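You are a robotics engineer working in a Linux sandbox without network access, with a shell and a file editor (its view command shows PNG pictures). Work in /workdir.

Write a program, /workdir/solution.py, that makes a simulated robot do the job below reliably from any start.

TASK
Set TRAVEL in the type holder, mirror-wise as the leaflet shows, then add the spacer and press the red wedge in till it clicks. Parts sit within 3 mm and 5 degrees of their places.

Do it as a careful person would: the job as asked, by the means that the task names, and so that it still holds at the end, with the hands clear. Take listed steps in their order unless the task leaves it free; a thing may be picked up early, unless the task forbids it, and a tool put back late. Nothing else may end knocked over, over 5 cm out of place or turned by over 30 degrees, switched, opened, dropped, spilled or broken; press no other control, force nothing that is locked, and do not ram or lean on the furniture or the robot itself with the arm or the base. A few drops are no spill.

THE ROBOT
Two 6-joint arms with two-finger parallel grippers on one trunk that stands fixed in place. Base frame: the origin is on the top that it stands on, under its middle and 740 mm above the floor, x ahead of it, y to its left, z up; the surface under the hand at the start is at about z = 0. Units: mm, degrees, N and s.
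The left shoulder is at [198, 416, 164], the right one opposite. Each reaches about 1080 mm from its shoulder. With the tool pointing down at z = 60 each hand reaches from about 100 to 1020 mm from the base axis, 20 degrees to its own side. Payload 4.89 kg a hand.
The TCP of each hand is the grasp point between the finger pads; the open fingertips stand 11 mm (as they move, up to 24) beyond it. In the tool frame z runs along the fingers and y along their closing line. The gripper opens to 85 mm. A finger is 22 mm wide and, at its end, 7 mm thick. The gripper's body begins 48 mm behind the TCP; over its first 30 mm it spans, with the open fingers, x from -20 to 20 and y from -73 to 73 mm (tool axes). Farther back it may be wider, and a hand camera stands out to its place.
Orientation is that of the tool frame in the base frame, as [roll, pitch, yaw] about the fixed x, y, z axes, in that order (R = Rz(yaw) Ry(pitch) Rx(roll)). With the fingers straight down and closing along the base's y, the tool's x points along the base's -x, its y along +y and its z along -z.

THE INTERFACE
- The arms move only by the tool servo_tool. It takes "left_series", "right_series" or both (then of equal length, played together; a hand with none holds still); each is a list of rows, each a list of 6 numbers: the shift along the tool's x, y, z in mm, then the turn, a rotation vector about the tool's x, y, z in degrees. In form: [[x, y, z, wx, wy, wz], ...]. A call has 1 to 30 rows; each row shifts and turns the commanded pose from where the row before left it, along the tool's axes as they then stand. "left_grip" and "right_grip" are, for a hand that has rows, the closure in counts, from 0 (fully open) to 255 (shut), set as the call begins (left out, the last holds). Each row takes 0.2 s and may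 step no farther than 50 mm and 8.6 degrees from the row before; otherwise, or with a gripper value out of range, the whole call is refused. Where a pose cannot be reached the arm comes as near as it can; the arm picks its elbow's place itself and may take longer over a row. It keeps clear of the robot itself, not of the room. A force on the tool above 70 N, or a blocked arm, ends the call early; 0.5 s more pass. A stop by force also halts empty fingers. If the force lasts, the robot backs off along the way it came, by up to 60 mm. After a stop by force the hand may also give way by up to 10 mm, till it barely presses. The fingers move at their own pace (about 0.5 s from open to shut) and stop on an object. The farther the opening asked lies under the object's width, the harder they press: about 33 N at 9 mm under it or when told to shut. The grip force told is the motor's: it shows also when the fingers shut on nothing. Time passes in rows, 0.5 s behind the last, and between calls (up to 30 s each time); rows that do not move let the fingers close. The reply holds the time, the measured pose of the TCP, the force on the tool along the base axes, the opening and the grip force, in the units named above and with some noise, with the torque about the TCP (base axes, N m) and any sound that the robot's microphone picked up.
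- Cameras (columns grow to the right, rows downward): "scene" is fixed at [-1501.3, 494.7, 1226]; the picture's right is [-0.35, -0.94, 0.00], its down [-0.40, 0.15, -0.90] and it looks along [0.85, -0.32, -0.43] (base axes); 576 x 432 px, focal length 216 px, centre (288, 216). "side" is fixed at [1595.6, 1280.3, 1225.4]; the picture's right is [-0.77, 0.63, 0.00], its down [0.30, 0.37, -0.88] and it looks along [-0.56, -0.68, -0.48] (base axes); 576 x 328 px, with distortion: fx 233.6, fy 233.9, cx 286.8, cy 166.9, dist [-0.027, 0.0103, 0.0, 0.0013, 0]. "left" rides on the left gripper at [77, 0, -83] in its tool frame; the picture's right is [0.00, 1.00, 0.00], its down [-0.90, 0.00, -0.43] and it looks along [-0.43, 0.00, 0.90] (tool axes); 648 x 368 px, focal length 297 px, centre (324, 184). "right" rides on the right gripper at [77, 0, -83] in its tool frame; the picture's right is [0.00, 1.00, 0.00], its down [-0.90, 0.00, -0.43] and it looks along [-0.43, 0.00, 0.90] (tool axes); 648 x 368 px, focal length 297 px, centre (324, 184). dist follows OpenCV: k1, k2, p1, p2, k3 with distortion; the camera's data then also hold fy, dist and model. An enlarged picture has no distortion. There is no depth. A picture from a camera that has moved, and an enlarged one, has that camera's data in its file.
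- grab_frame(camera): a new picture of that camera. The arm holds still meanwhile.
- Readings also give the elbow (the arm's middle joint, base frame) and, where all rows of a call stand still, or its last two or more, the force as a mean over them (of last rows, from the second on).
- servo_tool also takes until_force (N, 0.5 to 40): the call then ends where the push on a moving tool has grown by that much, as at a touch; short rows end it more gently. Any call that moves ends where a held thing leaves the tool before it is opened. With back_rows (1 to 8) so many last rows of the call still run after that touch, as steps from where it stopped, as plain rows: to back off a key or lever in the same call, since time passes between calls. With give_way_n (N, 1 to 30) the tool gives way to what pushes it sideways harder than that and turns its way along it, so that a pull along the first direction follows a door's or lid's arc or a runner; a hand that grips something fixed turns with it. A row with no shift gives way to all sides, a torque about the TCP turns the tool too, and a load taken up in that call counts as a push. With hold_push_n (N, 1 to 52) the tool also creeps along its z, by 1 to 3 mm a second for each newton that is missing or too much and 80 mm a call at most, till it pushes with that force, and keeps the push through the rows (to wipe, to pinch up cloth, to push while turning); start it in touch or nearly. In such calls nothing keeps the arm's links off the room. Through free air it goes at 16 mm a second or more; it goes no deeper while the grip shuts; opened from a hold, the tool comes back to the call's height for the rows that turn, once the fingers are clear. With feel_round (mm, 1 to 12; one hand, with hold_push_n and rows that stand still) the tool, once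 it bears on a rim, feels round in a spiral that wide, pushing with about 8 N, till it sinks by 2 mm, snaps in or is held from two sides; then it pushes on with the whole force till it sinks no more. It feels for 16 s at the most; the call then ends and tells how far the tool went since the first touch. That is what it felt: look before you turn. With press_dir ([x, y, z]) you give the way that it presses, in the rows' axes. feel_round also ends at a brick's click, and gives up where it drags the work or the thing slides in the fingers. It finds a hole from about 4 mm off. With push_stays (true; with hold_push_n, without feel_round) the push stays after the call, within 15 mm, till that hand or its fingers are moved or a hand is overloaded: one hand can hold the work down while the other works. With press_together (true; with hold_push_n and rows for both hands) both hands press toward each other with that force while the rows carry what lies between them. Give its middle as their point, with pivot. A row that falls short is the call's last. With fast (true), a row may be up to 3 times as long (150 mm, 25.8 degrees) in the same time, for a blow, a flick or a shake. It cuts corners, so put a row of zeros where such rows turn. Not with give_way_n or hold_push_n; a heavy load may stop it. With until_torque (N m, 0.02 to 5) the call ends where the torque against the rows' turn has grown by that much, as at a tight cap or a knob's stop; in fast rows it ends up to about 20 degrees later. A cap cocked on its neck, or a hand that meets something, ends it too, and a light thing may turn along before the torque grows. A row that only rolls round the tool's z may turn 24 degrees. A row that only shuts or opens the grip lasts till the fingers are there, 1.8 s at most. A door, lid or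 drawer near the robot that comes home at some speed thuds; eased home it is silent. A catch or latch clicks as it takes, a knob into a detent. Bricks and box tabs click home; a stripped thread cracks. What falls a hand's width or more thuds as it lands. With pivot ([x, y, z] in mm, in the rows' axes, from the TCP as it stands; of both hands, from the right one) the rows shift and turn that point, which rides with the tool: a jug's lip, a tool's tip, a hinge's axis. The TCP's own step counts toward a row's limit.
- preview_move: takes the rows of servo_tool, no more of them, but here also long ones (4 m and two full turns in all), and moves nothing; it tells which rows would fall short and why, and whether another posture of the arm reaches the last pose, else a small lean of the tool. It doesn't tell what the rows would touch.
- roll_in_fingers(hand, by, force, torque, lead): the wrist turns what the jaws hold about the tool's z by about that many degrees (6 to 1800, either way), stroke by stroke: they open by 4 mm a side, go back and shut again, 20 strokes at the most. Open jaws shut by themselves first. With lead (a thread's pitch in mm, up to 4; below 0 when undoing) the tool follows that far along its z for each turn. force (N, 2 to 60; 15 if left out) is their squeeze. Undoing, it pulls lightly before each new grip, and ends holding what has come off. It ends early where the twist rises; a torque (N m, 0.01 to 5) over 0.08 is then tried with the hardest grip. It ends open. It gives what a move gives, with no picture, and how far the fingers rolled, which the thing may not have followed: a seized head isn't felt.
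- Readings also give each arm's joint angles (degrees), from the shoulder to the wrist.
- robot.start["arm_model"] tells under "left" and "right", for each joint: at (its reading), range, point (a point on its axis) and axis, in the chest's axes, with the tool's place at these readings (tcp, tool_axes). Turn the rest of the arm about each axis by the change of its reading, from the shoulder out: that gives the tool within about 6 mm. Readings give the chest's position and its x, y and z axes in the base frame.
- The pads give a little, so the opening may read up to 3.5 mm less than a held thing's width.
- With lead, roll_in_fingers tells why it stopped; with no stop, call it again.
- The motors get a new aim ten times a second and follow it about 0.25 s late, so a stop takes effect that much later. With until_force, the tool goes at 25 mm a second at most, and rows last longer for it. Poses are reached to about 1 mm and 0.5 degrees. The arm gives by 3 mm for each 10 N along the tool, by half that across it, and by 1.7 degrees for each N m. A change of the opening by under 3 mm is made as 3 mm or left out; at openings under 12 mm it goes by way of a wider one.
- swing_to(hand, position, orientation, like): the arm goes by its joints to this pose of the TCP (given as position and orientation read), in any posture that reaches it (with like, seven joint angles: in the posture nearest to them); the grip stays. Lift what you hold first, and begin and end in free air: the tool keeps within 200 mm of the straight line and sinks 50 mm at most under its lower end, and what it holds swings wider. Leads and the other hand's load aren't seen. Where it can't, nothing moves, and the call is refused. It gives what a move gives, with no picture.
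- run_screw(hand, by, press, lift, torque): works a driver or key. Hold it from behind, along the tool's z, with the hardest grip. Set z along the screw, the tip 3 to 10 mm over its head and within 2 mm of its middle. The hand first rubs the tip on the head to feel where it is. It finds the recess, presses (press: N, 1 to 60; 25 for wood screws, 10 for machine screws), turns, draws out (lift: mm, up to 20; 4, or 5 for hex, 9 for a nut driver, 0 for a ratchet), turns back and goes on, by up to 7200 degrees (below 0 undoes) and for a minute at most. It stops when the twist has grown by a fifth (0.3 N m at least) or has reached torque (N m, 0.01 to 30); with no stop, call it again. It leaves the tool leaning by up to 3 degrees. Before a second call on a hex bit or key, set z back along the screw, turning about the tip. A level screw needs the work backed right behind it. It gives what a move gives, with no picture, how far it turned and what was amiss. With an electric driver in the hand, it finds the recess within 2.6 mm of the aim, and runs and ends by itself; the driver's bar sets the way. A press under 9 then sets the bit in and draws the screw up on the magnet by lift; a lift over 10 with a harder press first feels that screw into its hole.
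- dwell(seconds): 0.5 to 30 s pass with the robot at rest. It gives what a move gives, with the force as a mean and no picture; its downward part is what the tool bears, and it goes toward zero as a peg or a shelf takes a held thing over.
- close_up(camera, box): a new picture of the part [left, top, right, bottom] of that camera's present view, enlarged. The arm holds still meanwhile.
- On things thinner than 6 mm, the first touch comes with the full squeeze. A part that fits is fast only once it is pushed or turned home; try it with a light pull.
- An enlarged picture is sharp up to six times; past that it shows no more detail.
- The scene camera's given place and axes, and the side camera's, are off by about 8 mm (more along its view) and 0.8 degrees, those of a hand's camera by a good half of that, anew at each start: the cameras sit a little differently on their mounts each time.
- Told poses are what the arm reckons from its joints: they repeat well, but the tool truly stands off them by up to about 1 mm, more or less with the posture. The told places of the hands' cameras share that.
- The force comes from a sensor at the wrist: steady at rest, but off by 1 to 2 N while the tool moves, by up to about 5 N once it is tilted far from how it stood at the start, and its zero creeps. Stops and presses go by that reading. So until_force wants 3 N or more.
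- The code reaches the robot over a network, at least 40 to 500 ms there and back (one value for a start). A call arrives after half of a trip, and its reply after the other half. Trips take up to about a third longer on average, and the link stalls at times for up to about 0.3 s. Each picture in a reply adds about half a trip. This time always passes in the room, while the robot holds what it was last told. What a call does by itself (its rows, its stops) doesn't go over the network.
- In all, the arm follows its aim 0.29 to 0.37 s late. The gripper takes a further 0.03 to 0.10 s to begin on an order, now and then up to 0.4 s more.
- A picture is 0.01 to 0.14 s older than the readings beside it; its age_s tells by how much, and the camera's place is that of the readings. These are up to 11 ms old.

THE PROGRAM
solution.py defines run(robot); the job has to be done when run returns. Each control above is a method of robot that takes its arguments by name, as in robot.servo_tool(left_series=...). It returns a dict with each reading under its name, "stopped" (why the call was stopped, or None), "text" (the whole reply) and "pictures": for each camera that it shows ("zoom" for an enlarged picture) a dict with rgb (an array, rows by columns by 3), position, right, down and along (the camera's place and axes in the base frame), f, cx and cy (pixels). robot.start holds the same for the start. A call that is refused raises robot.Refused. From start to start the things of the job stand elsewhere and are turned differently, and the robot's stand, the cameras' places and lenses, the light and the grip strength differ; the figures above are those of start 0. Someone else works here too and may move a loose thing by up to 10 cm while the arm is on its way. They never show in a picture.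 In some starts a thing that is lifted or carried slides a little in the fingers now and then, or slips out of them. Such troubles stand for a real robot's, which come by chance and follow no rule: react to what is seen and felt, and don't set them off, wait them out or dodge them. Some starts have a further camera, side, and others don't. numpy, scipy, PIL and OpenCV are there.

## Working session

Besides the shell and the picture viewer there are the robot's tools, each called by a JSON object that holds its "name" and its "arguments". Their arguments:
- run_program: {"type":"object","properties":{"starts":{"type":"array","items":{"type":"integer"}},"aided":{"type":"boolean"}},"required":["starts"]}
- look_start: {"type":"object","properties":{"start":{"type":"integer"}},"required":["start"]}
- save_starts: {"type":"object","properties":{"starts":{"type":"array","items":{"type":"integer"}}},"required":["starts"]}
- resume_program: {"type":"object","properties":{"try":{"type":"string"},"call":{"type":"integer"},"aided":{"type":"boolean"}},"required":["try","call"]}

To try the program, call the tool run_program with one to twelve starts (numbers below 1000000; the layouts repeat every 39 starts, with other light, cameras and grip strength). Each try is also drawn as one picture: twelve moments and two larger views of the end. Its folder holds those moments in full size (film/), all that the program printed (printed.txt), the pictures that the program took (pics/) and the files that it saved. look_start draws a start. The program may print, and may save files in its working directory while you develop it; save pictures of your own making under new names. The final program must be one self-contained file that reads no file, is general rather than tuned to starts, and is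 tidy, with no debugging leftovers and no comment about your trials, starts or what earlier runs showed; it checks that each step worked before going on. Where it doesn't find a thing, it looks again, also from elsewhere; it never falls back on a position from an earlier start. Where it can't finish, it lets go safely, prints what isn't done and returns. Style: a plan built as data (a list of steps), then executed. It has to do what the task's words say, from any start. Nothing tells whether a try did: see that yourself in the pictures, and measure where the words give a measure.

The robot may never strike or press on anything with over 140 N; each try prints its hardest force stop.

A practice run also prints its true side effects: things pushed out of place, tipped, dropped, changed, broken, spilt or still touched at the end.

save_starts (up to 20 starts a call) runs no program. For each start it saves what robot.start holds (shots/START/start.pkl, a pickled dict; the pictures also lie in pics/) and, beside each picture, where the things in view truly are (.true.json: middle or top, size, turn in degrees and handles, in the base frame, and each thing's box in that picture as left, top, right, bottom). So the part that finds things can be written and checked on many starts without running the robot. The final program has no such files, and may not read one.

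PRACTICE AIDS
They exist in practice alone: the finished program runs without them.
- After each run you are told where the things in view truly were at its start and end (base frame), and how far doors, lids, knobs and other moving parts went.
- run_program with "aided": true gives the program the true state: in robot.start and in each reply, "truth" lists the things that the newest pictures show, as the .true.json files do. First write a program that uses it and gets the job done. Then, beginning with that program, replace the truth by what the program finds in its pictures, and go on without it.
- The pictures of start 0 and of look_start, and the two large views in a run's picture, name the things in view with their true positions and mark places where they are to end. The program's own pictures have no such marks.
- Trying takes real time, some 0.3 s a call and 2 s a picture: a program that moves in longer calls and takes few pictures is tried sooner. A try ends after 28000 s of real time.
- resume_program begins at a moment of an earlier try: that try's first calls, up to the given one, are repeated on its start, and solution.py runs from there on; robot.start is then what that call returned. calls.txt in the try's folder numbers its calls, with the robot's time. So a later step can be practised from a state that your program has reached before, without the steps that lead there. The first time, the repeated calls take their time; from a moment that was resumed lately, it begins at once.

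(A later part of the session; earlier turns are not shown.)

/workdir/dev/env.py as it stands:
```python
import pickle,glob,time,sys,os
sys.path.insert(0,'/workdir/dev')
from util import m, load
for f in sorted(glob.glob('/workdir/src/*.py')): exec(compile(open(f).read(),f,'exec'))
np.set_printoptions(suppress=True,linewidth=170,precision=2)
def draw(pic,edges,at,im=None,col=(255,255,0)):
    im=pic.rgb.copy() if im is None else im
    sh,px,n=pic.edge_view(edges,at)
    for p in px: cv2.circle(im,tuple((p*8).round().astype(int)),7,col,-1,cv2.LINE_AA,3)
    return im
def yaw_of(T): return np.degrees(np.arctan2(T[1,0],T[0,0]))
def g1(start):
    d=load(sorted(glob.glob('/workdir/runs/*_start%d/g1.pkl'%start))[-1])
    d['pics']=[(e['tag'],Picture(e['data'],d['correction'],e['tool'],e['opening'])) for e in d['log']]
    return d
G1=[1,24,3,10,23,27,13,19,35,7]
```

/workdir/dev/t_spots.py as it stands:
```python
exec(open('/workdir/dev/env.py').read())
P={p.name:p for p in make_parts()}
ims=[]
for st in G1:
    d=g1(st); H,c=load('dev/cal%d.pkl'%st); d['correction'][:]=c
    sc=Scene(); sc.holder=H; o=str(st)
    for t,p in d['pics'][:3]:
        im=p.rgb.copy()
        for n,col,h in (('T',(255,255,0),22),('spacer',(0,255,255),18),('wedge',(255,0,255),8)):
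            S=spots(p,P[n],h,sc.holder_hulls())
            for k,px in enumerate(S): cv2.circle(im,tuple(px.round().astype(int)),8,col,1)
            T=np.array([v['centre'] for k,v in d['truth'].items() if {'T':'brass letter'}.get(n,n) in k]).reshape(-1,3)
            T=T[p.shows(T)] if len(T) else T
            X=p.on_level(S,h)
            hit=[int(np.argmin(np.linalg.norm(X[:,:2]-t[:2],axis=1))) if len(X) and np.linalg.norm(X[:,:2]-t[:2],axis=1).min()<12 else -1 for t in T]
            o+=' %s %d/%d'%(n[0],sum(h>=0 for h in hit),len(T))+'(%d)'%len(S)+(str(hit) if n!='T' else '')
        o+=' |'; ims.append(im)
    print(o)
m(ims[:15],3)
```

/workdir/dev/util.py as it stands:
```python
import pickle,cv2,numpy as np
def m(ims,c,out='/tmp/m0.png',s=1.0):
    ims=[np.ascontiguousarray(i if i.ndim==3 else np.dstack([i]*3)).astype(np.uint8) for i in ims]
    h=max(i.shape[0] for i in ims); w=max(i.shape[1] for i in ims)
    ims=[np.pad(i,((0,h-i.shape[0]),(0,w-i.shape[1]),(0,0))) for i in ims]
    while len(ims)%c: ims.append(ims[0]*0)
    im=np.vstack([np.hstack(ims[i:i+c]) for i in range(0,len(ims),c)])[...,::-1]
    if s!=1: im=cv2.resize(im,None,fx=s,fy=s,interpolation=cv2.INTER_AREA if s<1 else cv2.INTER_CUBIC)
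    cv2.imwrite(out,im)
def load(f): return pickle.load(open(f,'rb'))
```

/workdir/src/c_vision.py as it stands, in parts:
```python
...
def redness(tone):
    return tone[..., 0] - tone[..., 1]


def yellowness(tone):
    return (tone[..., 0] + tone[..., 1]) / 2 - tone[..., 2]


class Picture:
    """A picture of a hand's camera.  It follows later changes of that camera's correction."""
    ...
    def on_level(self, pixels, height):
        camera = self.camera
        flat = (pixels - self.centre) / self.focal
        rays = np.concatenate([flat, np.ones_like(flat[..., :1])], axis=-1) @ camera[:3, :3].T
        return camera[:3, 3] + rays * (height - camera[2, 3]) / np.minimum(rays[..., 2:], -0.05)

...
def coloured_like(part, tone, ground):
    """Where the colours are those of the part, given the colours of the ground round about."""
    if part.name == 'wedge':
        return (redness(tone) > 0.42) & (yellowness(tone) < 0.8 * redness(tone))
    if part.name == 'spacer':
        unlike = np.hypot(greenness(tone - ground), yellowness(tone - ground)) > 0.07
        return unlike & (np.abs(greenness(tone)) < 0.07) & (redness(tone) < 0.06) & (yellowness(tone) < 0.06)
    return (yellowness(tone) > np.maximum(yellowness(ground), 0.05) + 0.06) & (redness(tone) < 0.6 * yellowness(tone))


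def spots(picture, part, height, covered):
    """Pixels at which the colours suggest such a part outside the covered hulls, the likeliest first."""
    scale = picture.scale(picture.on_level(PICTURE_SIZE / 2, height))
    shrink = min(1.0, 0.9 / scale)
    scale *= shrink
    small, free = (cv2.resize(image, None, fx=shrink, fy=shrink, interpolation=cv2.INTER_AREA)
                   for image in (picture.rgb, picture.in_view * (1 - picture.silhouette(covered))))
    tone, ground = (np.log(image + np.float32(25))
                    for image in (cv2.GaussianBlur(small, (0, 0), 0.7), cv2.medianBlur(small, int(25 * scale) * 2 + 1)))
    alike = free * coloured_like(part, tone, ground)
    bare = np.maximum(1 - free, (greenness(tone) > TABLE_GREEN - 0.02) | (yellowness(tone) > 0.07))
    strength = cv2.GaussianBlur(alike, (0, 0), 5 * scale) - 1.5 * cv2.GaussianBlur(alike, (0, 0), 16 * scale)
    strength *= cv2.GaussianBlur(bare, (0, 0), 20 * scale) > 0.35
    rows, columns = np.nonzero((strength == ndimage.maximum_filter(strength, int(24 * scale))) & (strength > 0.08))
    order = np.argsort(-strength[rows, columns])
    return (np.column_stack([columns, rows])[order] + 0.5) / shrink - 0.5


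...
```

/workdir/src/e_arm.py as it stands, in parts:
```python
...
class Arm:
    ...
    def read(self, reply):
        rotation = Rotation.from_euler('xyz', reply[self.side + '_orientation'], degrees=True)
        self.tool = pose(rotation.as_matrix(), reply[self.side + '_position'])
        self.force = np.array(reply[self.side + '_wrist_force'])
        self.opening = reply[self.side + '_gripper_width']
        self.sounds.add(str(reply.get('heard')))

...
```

View /tmp/m0.png

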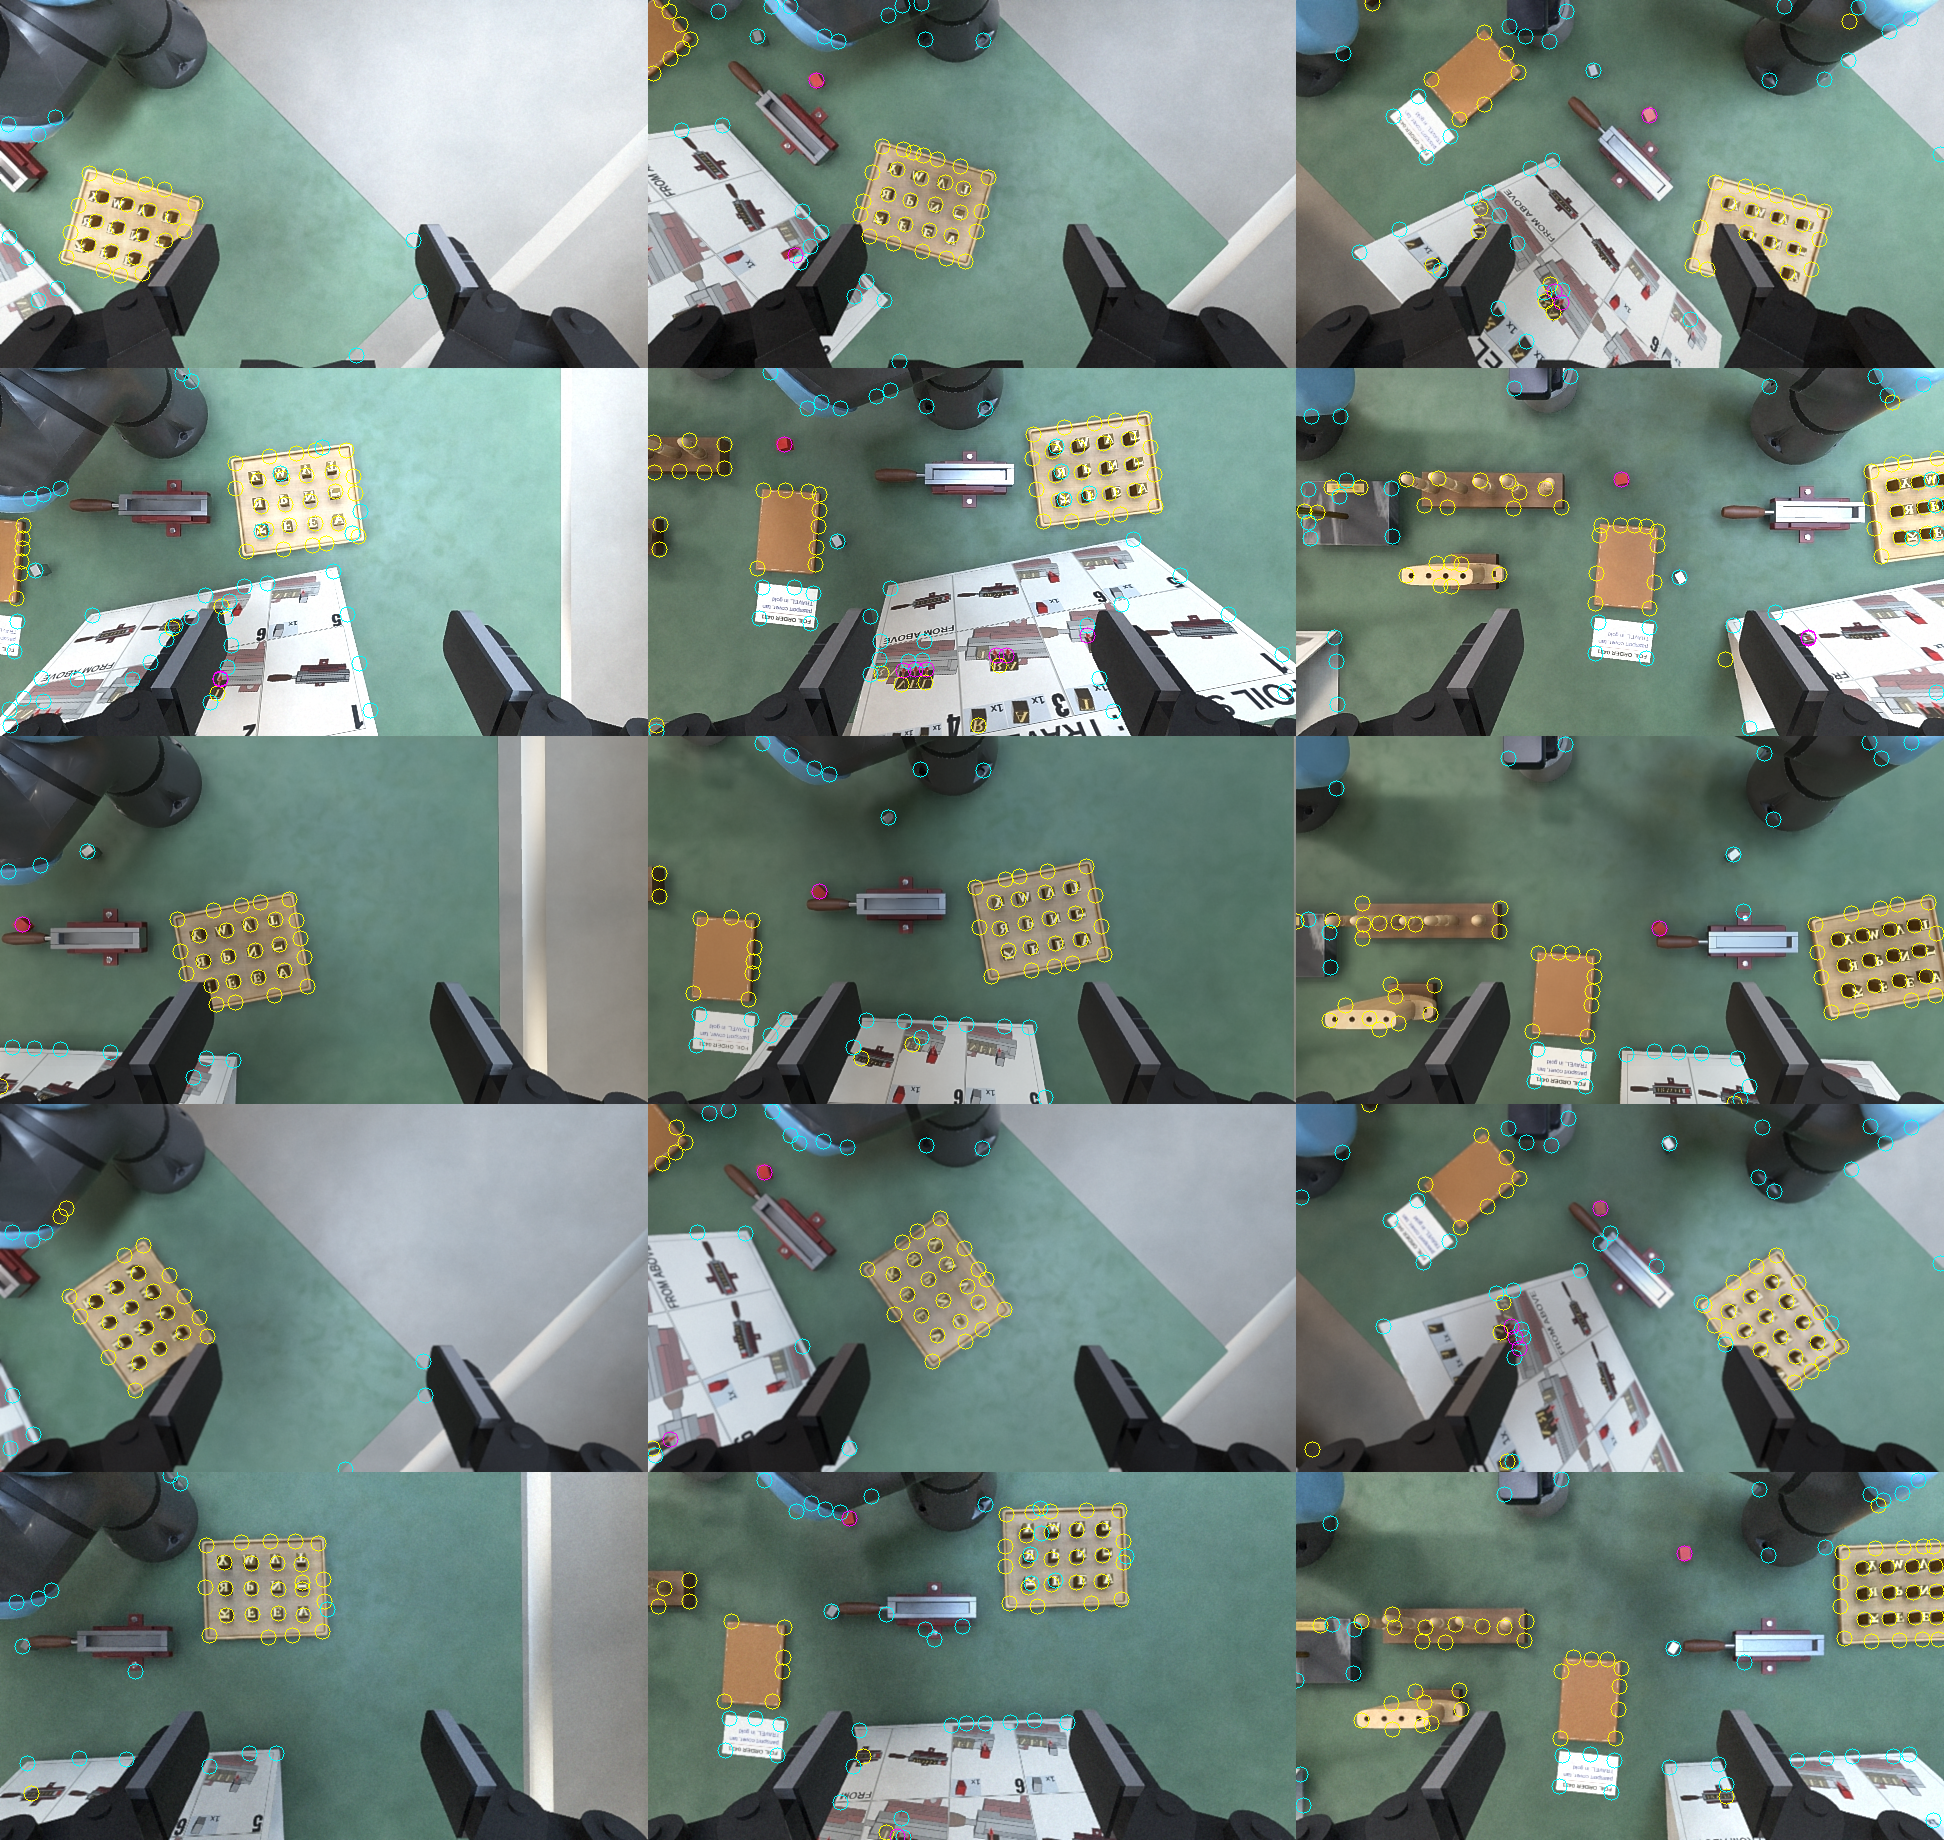

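```bash
cd /workdir; python - <<'E'
s=open('src/c_vision.py').read()
s=s.replace('''    strength = cv2.GaussianBlur(alike, (0, 0), 5 * scale) - 1.5 * cv2.GaussianBlur(alike, (0, 0), 16 * scale)
    strength *= cv2.GaussianBlur(bare, (0, 0), 20 * scale) > 0.35
''','''    xx, xy, yy = (ndimage.gaussian_filter(alike, 8 * scale, order) for order in ((2, 0), (1, 1), (0, 2)))
    roundness = -(8 * scale) ** 2 * ((xx + yy) / 2 + np.hypot((xx - yy) / 2, xy))
    strength = roundness * (cv2.GaussianBlur(bare, (0, 0), 20 * scale) > 0.45)
''').replace("(strength > 0.08))","(strength > 0.07))")
s=s.replace("    return (yellowness(tone) > np.maximum(yellowness(ground), 0.05) + 0.06) & (redness(tone) < 0.6 * yellowness(tone))",
"    return (yellowness(tone) > np.maximum(yellowness(ground), 0.08) + 0.04) & (redness(tone) < 0.55 * yellowness(tone))")
open('src/c_vision.py','w').write(s)
E
python dev/t_spots.py
```

```text
1 T 9/11(16) s 0/0(10)[] w 0/1(0)[-1] | T 12/12(20) s 1/1(14)[0] w 1/1(1)[0] | T 7/7(19) s 1/1(20)[0] w 1/1(1)[0] |
24 T 10/10(17) s 1/1(21)[0] w 0/0(0)[] | T 10/10(28) s 1/1(22)[0] w 1/1(2)[0] | T 2/4(24) s 1/1(21)[1] w 1/1(1)[0] |
3 T 11/11(19) s 1/1(6)[0] w 1/1(1)[0] | T 11/11(20) s 1/1(13)[0] w 1/1(1)[0] | T 11/11(27) s 1/1(15)[0] w 1/1(1)[0] |
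10 T 12/12(19) s 0/1(6)[-1] w 0/0(0)[] | T 12/12(19) s 0/1(8)[-1] w 1/1(1)[0] | T 11/11(20) s 1/1(17)[0] w 1/1(1)[0] |
23 T 10/10(18) s 0/1(6)[-1] w 0/1(0)[-1] | T 10/10(21) s 1/1(18)[0] w 1/1(1)[0] | T 2/7(32) s 1/1(22)[0] w 1/1(1)[0] |
27 T 8/10(15) s 1/1(10)[0] w 1/1(1)[0] | T 10/10(27) s 1/1(12)[0] w 1/1(1)[0] | T 0/2(22) s 1/1(26)[0] w 1/1(1)[0] |
13 T 11/12(19) s 0/0(7)[] w 0/0(0)[] | T 11/12(16) s 1/1(10)[0] w 1/1(1)[0] | T 12/12(28) s 1/1(21)[0] w 1/1(1)[0] |
19 T 12/12(19) s 1/1(8)[0] w 1/1(1)[0] | T 12/12(30) s 1/1(9)[0] w 1/1(1)[0] | T 3/3(27) s 1/1(22)[0] w 1/1(1)[0] |
35 T 9/11(18) s 0/0(4)[] w 0/0(0)[] | T 10/10(22) s 1/1(8)[0] w 0/0(1)[] | T 9/9(29) s 1/1(14)[0] w 0/0(1)[] |
7 T 11/12(23) s 0/1(11)[-1] w 0/0(0)[] | T 12/12(25) s 1/1(19)[0] w 1/1(1)[0] | T 12/12(44) s 1/1(20)[0] w 1/1(1)[0] |
```

```bash
cd /workdir; head -c 5500 layouts.txt; cat > /tmp/v.py <<'E'
exec(open('/workdir/dev/env.py').read())
d=g1(35); m([p.rgb for t,p in d['pics'][:7]],3)
E
python /tmp/v.py
```

```text
0 [206.9, 921.5, 343.2] [-180.0, 0.0, -179.9] [474.9, 13.0, 295.2] [180.0, 0.2, -179.9] [-0.0, -0.0, 164.1] 297.1
      brass letter t type [277.0, 689.0, 17.0] [15.0, 17.0, 24.0] -72.0
      brass letter r type [356.0, 582.0, 17.0] [16.0, 17.0, 24.0] 108.0
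      brass letter a type [359.0, 715.0, 17.0] [17.0, 17.0, 24.0] 108.0
      brass letter v type [289.0, 649.0, 17.0] [16.0, 17.0, 24.0] -72.0
      brass letter e type [371.0, 675.0, 17.0] [15.0, 17.0, 24.0] -72.0
      brass letter l type [318.0, 702.0, 17.0] [14.0, 17.0, 24.0] 18.0
      steel spacer [364.0, 285.0, 10.0] [12.0, 17.0, 20.0] -24.0
      wooden palm [420.0, -163.0, 57.0] [119.0, 30.0, 85.0] -90.0
      passport cover [410.0, 85.0, 5.0] [98.0, 138.0, 9.0] -94.0
      foil order slip [535.0, 80.0, 0.0] [100.0, 65.0, 1.0] -96.0
      palm block [420.0, -168.0, 15.0] [75.0, 60.0, 29.0] -90.0
      finger block [285.0, -135.0, 10.0] [230.0, 56.0, 20.0] -90.0
      brass letter n type [330.0, 662.0, 17.0] [17.0, 17.0, 24.0] -72.0
1 [466.5, 578.2, 252.4] [180.0, 0.0, 180.0] [653.2, -281.7, 272.1] [-179.9, 0.0, -180.0] [-0.1, 0.2, 164.2] 297.1
      brass letter t type [357.0, 439.0, 17.0] [15.0, 17.0, 24.0] -106.0
      brass letter r type [364.0, 306.0, 17.0] [16.0, 17.0, 24.0] 74.0
      brass letter a type [440.0, 415.0, 17.0] [17.0, 17.0, 24.0] 74.0
      brass letter v type [346.0, 399.0, 17.0] [16.0, 17.0, 24.0] -106.0
      brass letter e type [428.0, 375.0, 17.0] [15.0, 17.0, 24.0] -106.0
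      brass letter l type [398.0, 427.0, 17.0] [14.0, 17.0, 24.0] -16.0
      brass letter n type [387.0, 387.0, 17.0] [17.0, 17.0, 24.0] -106.0
      type case [381.0, 367.0, 6.0] [205.0, 165.0, 11.0] -106.0
      brass letter f type [417.0, 335.0, 17.0] [14.0, 17.0, 24.0] -106.0
      brass letter p type [375.0, 347.0, 17.0] [13.0, 17.0, 24.0] -106.0
      brass letter w type [334.0, 358.0, 17.0] [20.0, 17.0, 24.0] 74.0
      brass letter k type [405.0, 294.0, 17.0] [18.0, 17.0, 24.0] -16.0
      brass letter y type [323.0, 318.0, 17.0] [18.0, 17.0, 24.0] -106.0
2 [206.7, 925.0, 329.4] [180.0, 0.0, -179.9] [473.7, 36.2, 263.5] [-180.0, 0.0, 180.0] [-0.1, 0.0, 164.0] 297.1
      brass letter t type [263.0, 558.0, 17.0] [15.0, 17.0, 24.0] -84.0
      brass letter r type [319.0, 437.0, 17.0] [16.0, 17.0, 24.0] 96.0
      brass letter a type [348.0, 567.0, 17.0] [17.0, 17.0, 24.0] 96.0
      brass letter v type [267.0, 516.0, 17.0] [16.0, 17.0, 24.0] -84.0
      brass letter e type [353.0, 525.0, 17.0] [15.0, 17.0, 24.0] -84.0
      brass letter l type [305.0, 562.0, 17.0] [14.0, 17.0, 24.0] 6.0
      passport cover [410.0, -15.0, 5.0] [98.0, 138.0, 9.0] -94.0
      foil order slip [535.0, -20.0, 0.0] [100.0, 65.0, 1.0] -96.0
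      wooden palm [420.0, -263.0, 57.0] [119.0, 30.0, 85.0] -90.0
      palm block [420.0, -268.0, 15.0] [75.0, 60.0, 29.0] -90.0
      foil stamp leaflet [527.0, 393.0, 133.0] [420.0, 193.0, 265.0] -89.0
      finger block [285.0, -235.0, 10.0] [230.0, 56.0, 20.0] -90.0
3 [207.9, 915.2, 304.5] [180.0, 0.1, -179.8] [474.6, 2.7, 256.8] [-180.0, -0.1, -180.0] [0.2, 0.0, 164.0] 297.1
      brass letter t type [293.0, 618.0, 17.0] [15.0, 17.0, 24.0] -79.0
      brass letter r type [359.0, 503.0, 17.0] [16.0, 17.0, 24.0] 101.0
      brass letter a type [378.0, 635.0, 17.0] [17.0, 17.0, 24.0] 101.0
      brass letter v type [301.0, 577.0, 17.0] [16.0, 17.0, 24.0] -79.0
      brass letter e type [386.0, 593.0, 17.0] [15.0, 17.0, 24.0] -79.0
      brass letter l type [336.0, 626.0, 17.0] [14.0, 17.0, 24.0] 11.0
      steel spacer [178.0, 316.0, 10.0] [12.0, 17.0, 20.0] -142.0
      red locking wedge [299.0, 197.0, 4.0] [14.0, 17.0, 22.0] 43.0
      passport cover [410.0, 35.0, 5.0] [98.0, 138.0, 9.0] -94.0
      foil order slip [535.0, 30.0, 0.0] [100.0, 65.0, 1.0] -96.0
      wooden thumb [285.0, -89.0, 44.0] [35.0, 19.0, 70.0] -90.0
      wooden palm [420.0, -213.0, 57.0] [119.0, 30.0, 85.0] -90.0
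      medium wooden finger [285.0, -139.0, 50.0] [17.0, 16.0, 87.0] -90.0
      palm block [420.0, -218.0, 15.0] [75.0, 60.0, 29.0] -90.0
      short wooden finger [285.0, -185.0, 42.0] [17.0, 16.0, 71.0] -90.0
      long wooden finger [285.0, -231.0, 56.0] [17.0, 16.0, 99.0] -90.0
4 [207.5, 917.1, 297.8] [-180.0, 0.0, -180.0] [384.9, 54.7, 288.3] [179.9, 0.0, 180.0] [0.2, 0.0, 164.1] 297.1
      brass letter t type [368.0, 606.0, 17.0] [15.0, 17.0, 24.0] -94.0
      brass letter r type [403.0, 477.0, 17.0] [16.0, 17.0, 24.0] 86.0
      brass letter a type [454.0, 600.0, 17.0] [17.0, 17.0, 24.0] 86.0
      brass letter v type [366.0, 564.0, 17.0] [16.0, 17.0, 24.0] -94.0
      brass letter e type [452.0, 558.0, 17.0] [15.0, 17.0, 24.0] -94.0
      brass letter l type [411.0, 603.0, 17.0] [14.0, 17.0, 24.0] -4.0
      steel spacer [277.0, 369.0, 10.0] [12.0, 17.0, 20.0] 116.0
      red locking wedge [343.0, 149.0, 4.0] [14.0, 17.0, 22.0] 116.0
      passport cover [410.0, -15.0, 5.0] [98.0, 138.0, 9.0] -94.0
      wooden thumb [285.0, -139.0, 44.0] [35.0, 19.0, 70.0] -90.0
      foil order slip [535.0, -20.0, 0.0] [100.0, 65.0, 1.0] -96.0
      medium wooden finger [285.0, -189.0, 50.0] [17.0, 16.0, 87.0] -90.0
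      foil stamp leaflet [614.0, 294.0, 133.0] [420.0, 193.0, 265.0] -89.0
      short wooden finger [285.0, -235.0, 42.0] [17.0, 16.0, 71.0] -90.0
      wooden palm [420.0, -263.0, 57.0] [119.0, 30.0, 85.0] -90.0
      finger block [285.0, -235.0, 10.0] [230.0, 56.0, 20.0] -90.0
5 [312.7, 785.6, 347.1] [-180.0, 0.0, -180.0] [65
```

View /tmp/m0.png

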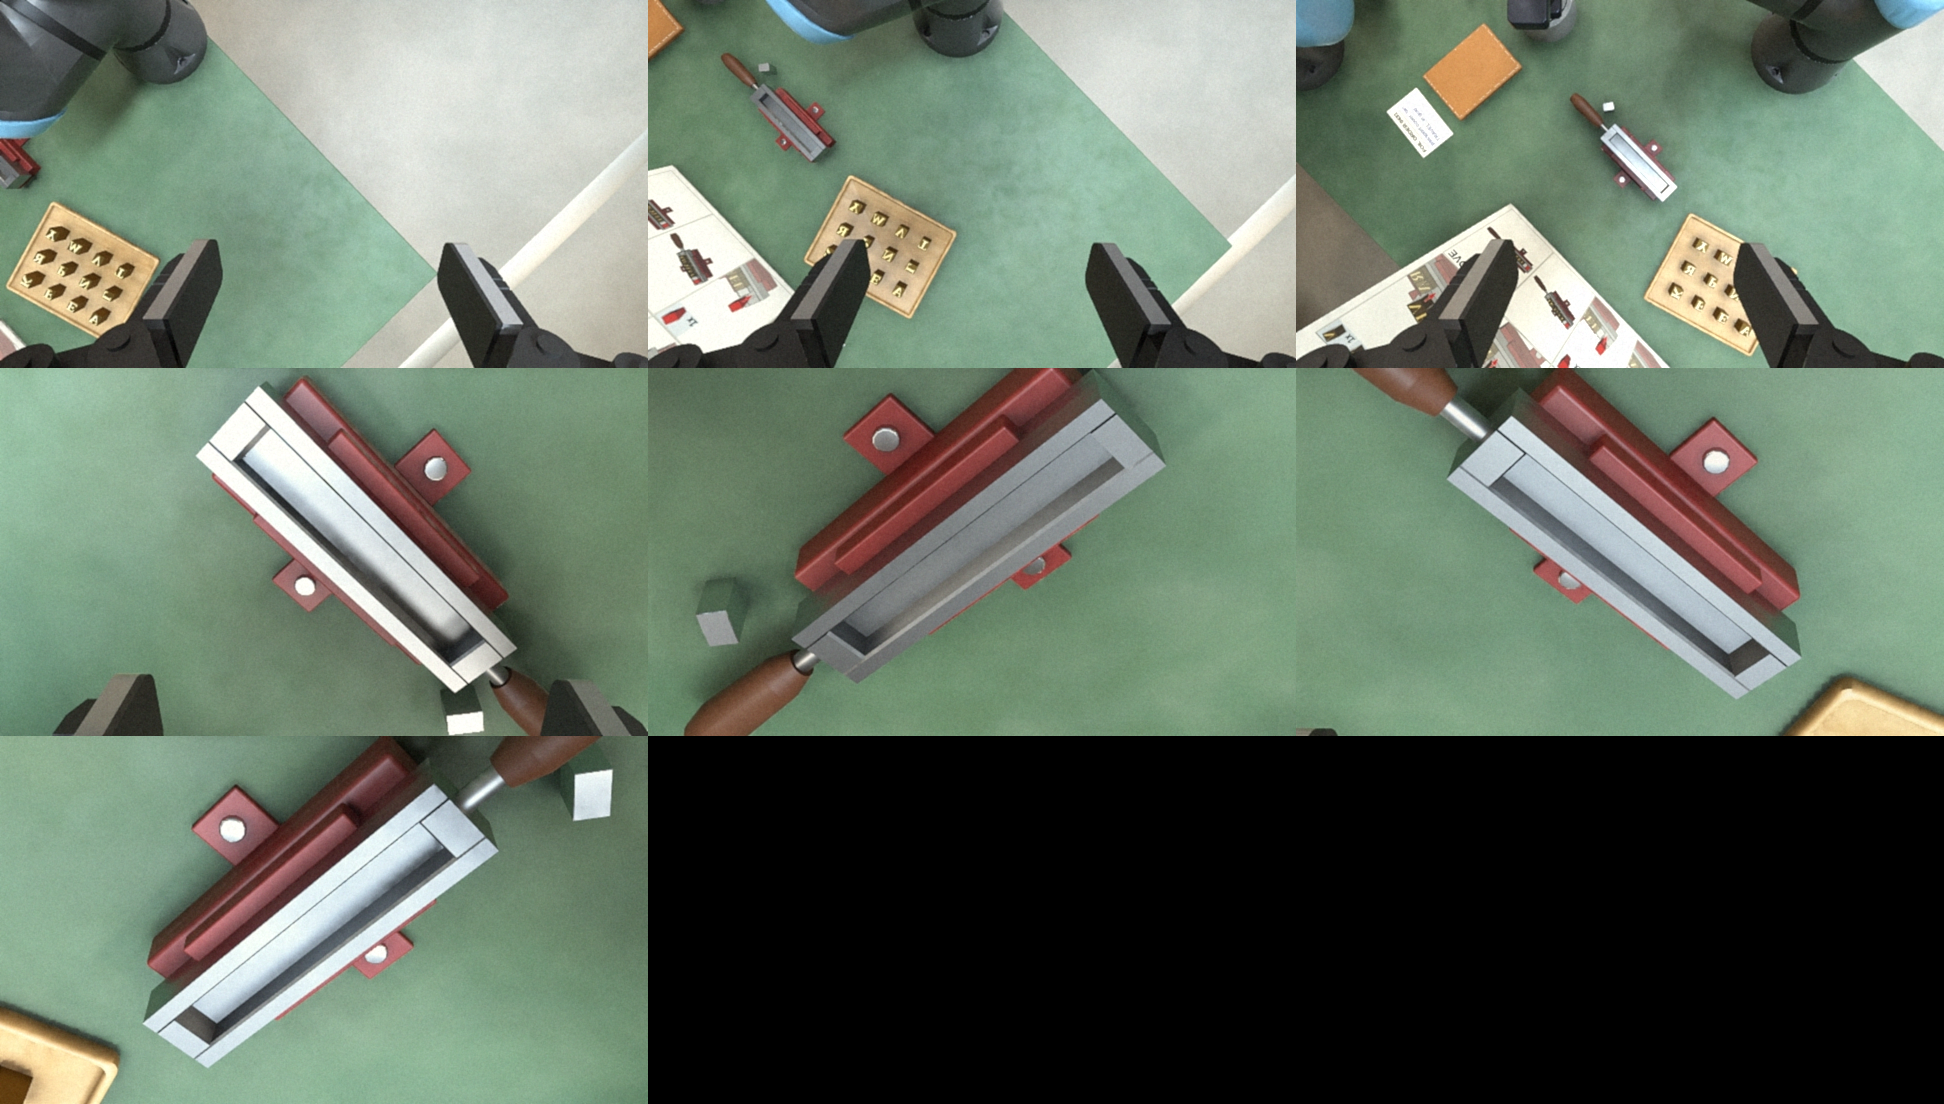

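```bash
cd /workdir; grep -l wedge shots/*/pics/*.true.json | wc -l; python - <<'E'
import json,glob
for s in range(39):
    T={}
    for f in glob.glob(f'/workdir/shots/{s}/pics/*.true.json')+glob.glob(f'/workdir/runs/*_start{s}/**/*.true.json',recursive=True):
        j=json.load(open(f)); j=j if isinstance(j,list) else j.get('things',j)
        for t in j: T[t['name']]=t
    print(s,[ (n[:5],T[n]['centre'][:2]) if n in T else None for n in ('red locking wedge','steel spacer')],end='; ')
E
ls runs/020_start35 runs/020_start35/film
```

```text
46
0 [None, ('steel', [364.0, 285.0])]; 1 [None, None]; 2 [None, None]; 3 [('red l', [299.0, 197.0]), ('steel', [178.0, 316.0])]; 4 [('red l', [343.0, 149.0]), ('steel', [277.0, 369.0])]; 5 [None, None]; 6 [None, None]; 7 [None, None]; 8 [None, ('steel', [167.0, 208.0])]; 9 [None, None]; 10 [None, None]; 11 [None, None]; 12 [None, None]; 13 [None, None]; 14 [('red l', [65.0, 138.0]), ('steel', [143.0, 21.0])]; 15 [None, None]; 16 [None, None]; 17 [None, None]; 18 [('red l', [427.0, 152.0]), None]; 19 [('red l', [367.0, 221.0]), None]; 20 [None, None]; 21 [('red l', [232.0, 48.0]), None]; 22 [None, None]; 23 [('red l', [114.0, 246.0]), None]; 24 [('red l', [163.0, 127.0]), None]; 25 [None, None]; 26 [None, None]; 27 [None, None]; 28 [None, None]; 29 [None, None]; 30 [None, None]; 31 [('red l', [251.0, 61.0]), None]; 32 [('red l', [213.0, 352.0]), ('steel', [375.0, 273.0])]; 33 [('red l', [170.0, 82.0]), None]; 34 [None, None]; 35 [None, None]; 36 [None, None]; 37 [None, ('steel', [276.0, 349.0])]; 38 [('red l', [324.0, 160.0]), ('steel', [162.0, 170.0])]; runs/020_start35:
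calls.txt
film
film.png
g1.pkl
pics
printed.txt
solution.py

runs/020_start35/film:
00_0s.png
01_6s.png
02_6s.png
03_13s.png
04_18s.png
05_26s.png
06_26s.png
07_32s.png
08_38s.png
09_49s.png
10_49s.png
11_49s.png
```

View /workdir/runs/020_start35/film.png

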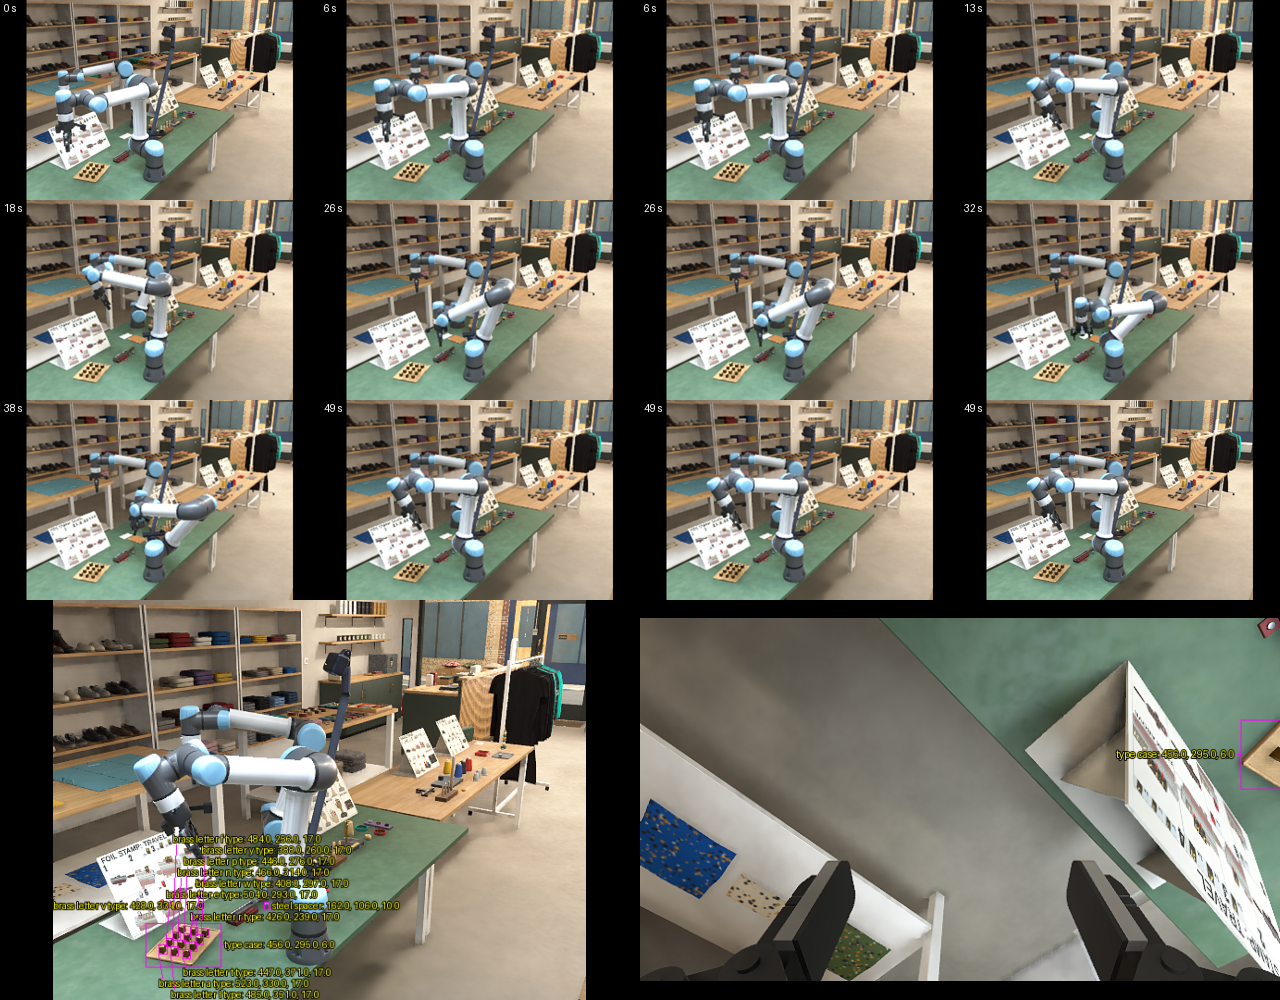

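```bash
cd /workdir; cat > /tmp/v.py <<'E'
exec(open('/workdir/dev/env.py').read())
d=g1(35); print({k:v['centre'] for k,v in d['truth'].items()})
import glob
m([cv2.imread(f)[...,::-1] for f in sorted(glob.glob('shots/35/pics/*.png'))],2,s=1.4)
E
python /tmp/v.py
```

```text
{'brass letter t type': [447.0, 371.0, 17.0], 'brass letter r type': [426.0, 239.0, 17.0], 'brass letter a type': [523.0, 330.0, 17.0], 'brass letter v type': [428.0, 334.0, 17.0], 'brass letter e type': [504.0, 293.0, 17.0], 'brass letter l type': [485.0, 351.0, 17.0], 'steel spacer': [162.0, 106.0, 10.0], 'brass letter w type': [408.0, 297.0, 17.0], 'brass letter n type': [466.0, 314.0, 17.0], 'brass letter p type': [446.0, 276.0, 17.0], 'brass letter y type': [388.0, 260.0, 17.0], 'type case': [456.0, 295.0, 6.0], 'brass letter f type': [484.0, 256.0, 17.0], 'foil stamp leaflet': [541.0, 20.0, 133.0], 'brass letter k type': [464.0, 219.0, 17.0]}
```

View /tmp/m0.png

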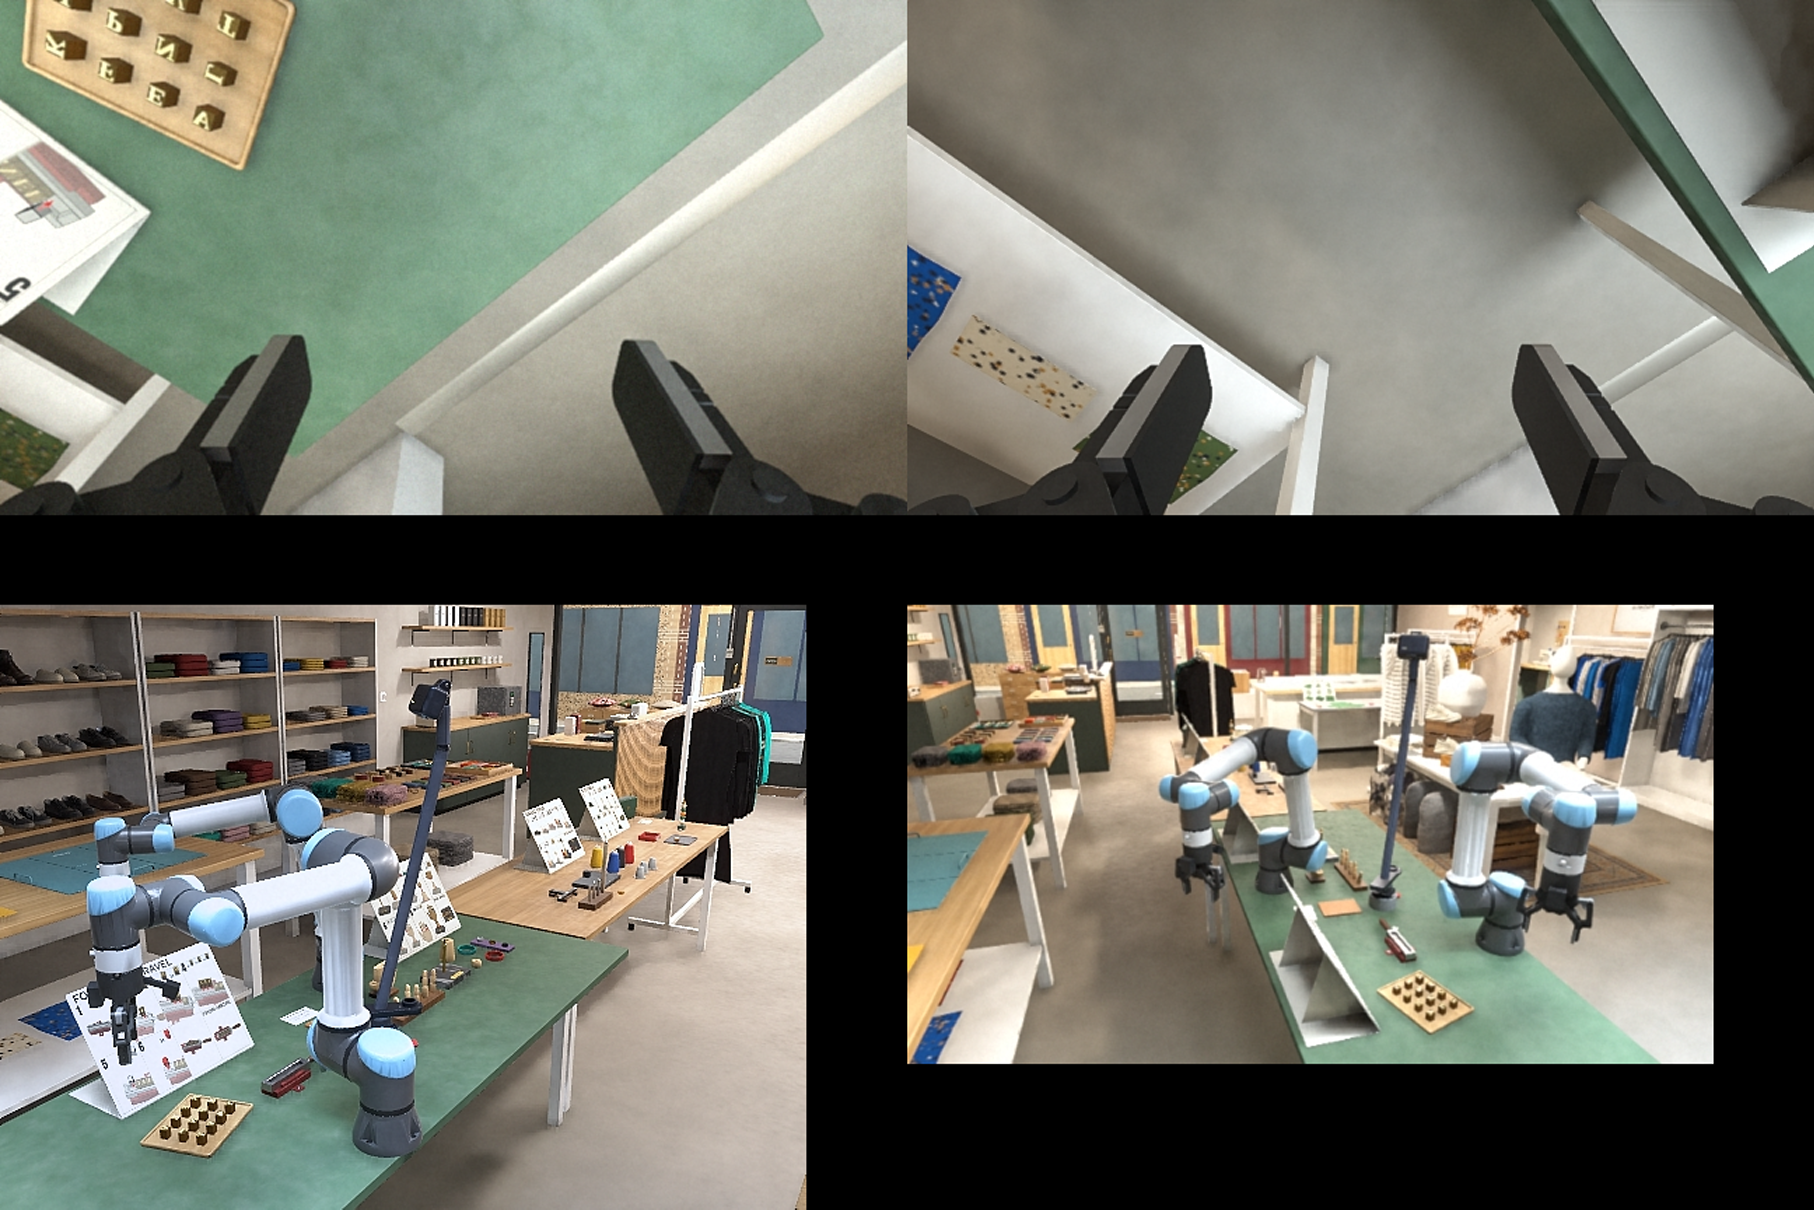

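```bash
cd /workdir; cat > /tmp/v.py <<'E'
exec(open('/workdir/dev/env.py').read())
s=load('shots/35/start.pkl'); ims=[]
for n,px in (('scene',(297,313)),):
    d=s['pictures'][n]; p=Picture(d,np.zeros(6),np.eye(4),0); print(p.on_level(np.array(px,float),8))
    ims.append(cv2.resize(p.rgb[270:350,240:360],None,fx=6,fy=6,interpolation=cv2.INTER_CUBIC))
d=s['pictures']['side']; ims.append(cv2.resize(d['rgb'][170:250,290:410],None,fx=6,fy=6,interpolation=cv2.INTER_CUBIC))
d=g1(35); p=d['pics'][2][1]; ims.append(cv2.resize(p.rgb[0:80,190:310],None,fx=6,fy=6,interpolation=cv2.INTER_CUBIC)); print(p.on_level(np.array([[250,0],[320,0]],float),8))
m(ims,3,s=.8)
E
python /tmp/v.py
```

```text
[-76.52 109.38   8.  ]
[[-17.74   1.76   8.  ]
 [-17.57 118.68   8.  ]]
```

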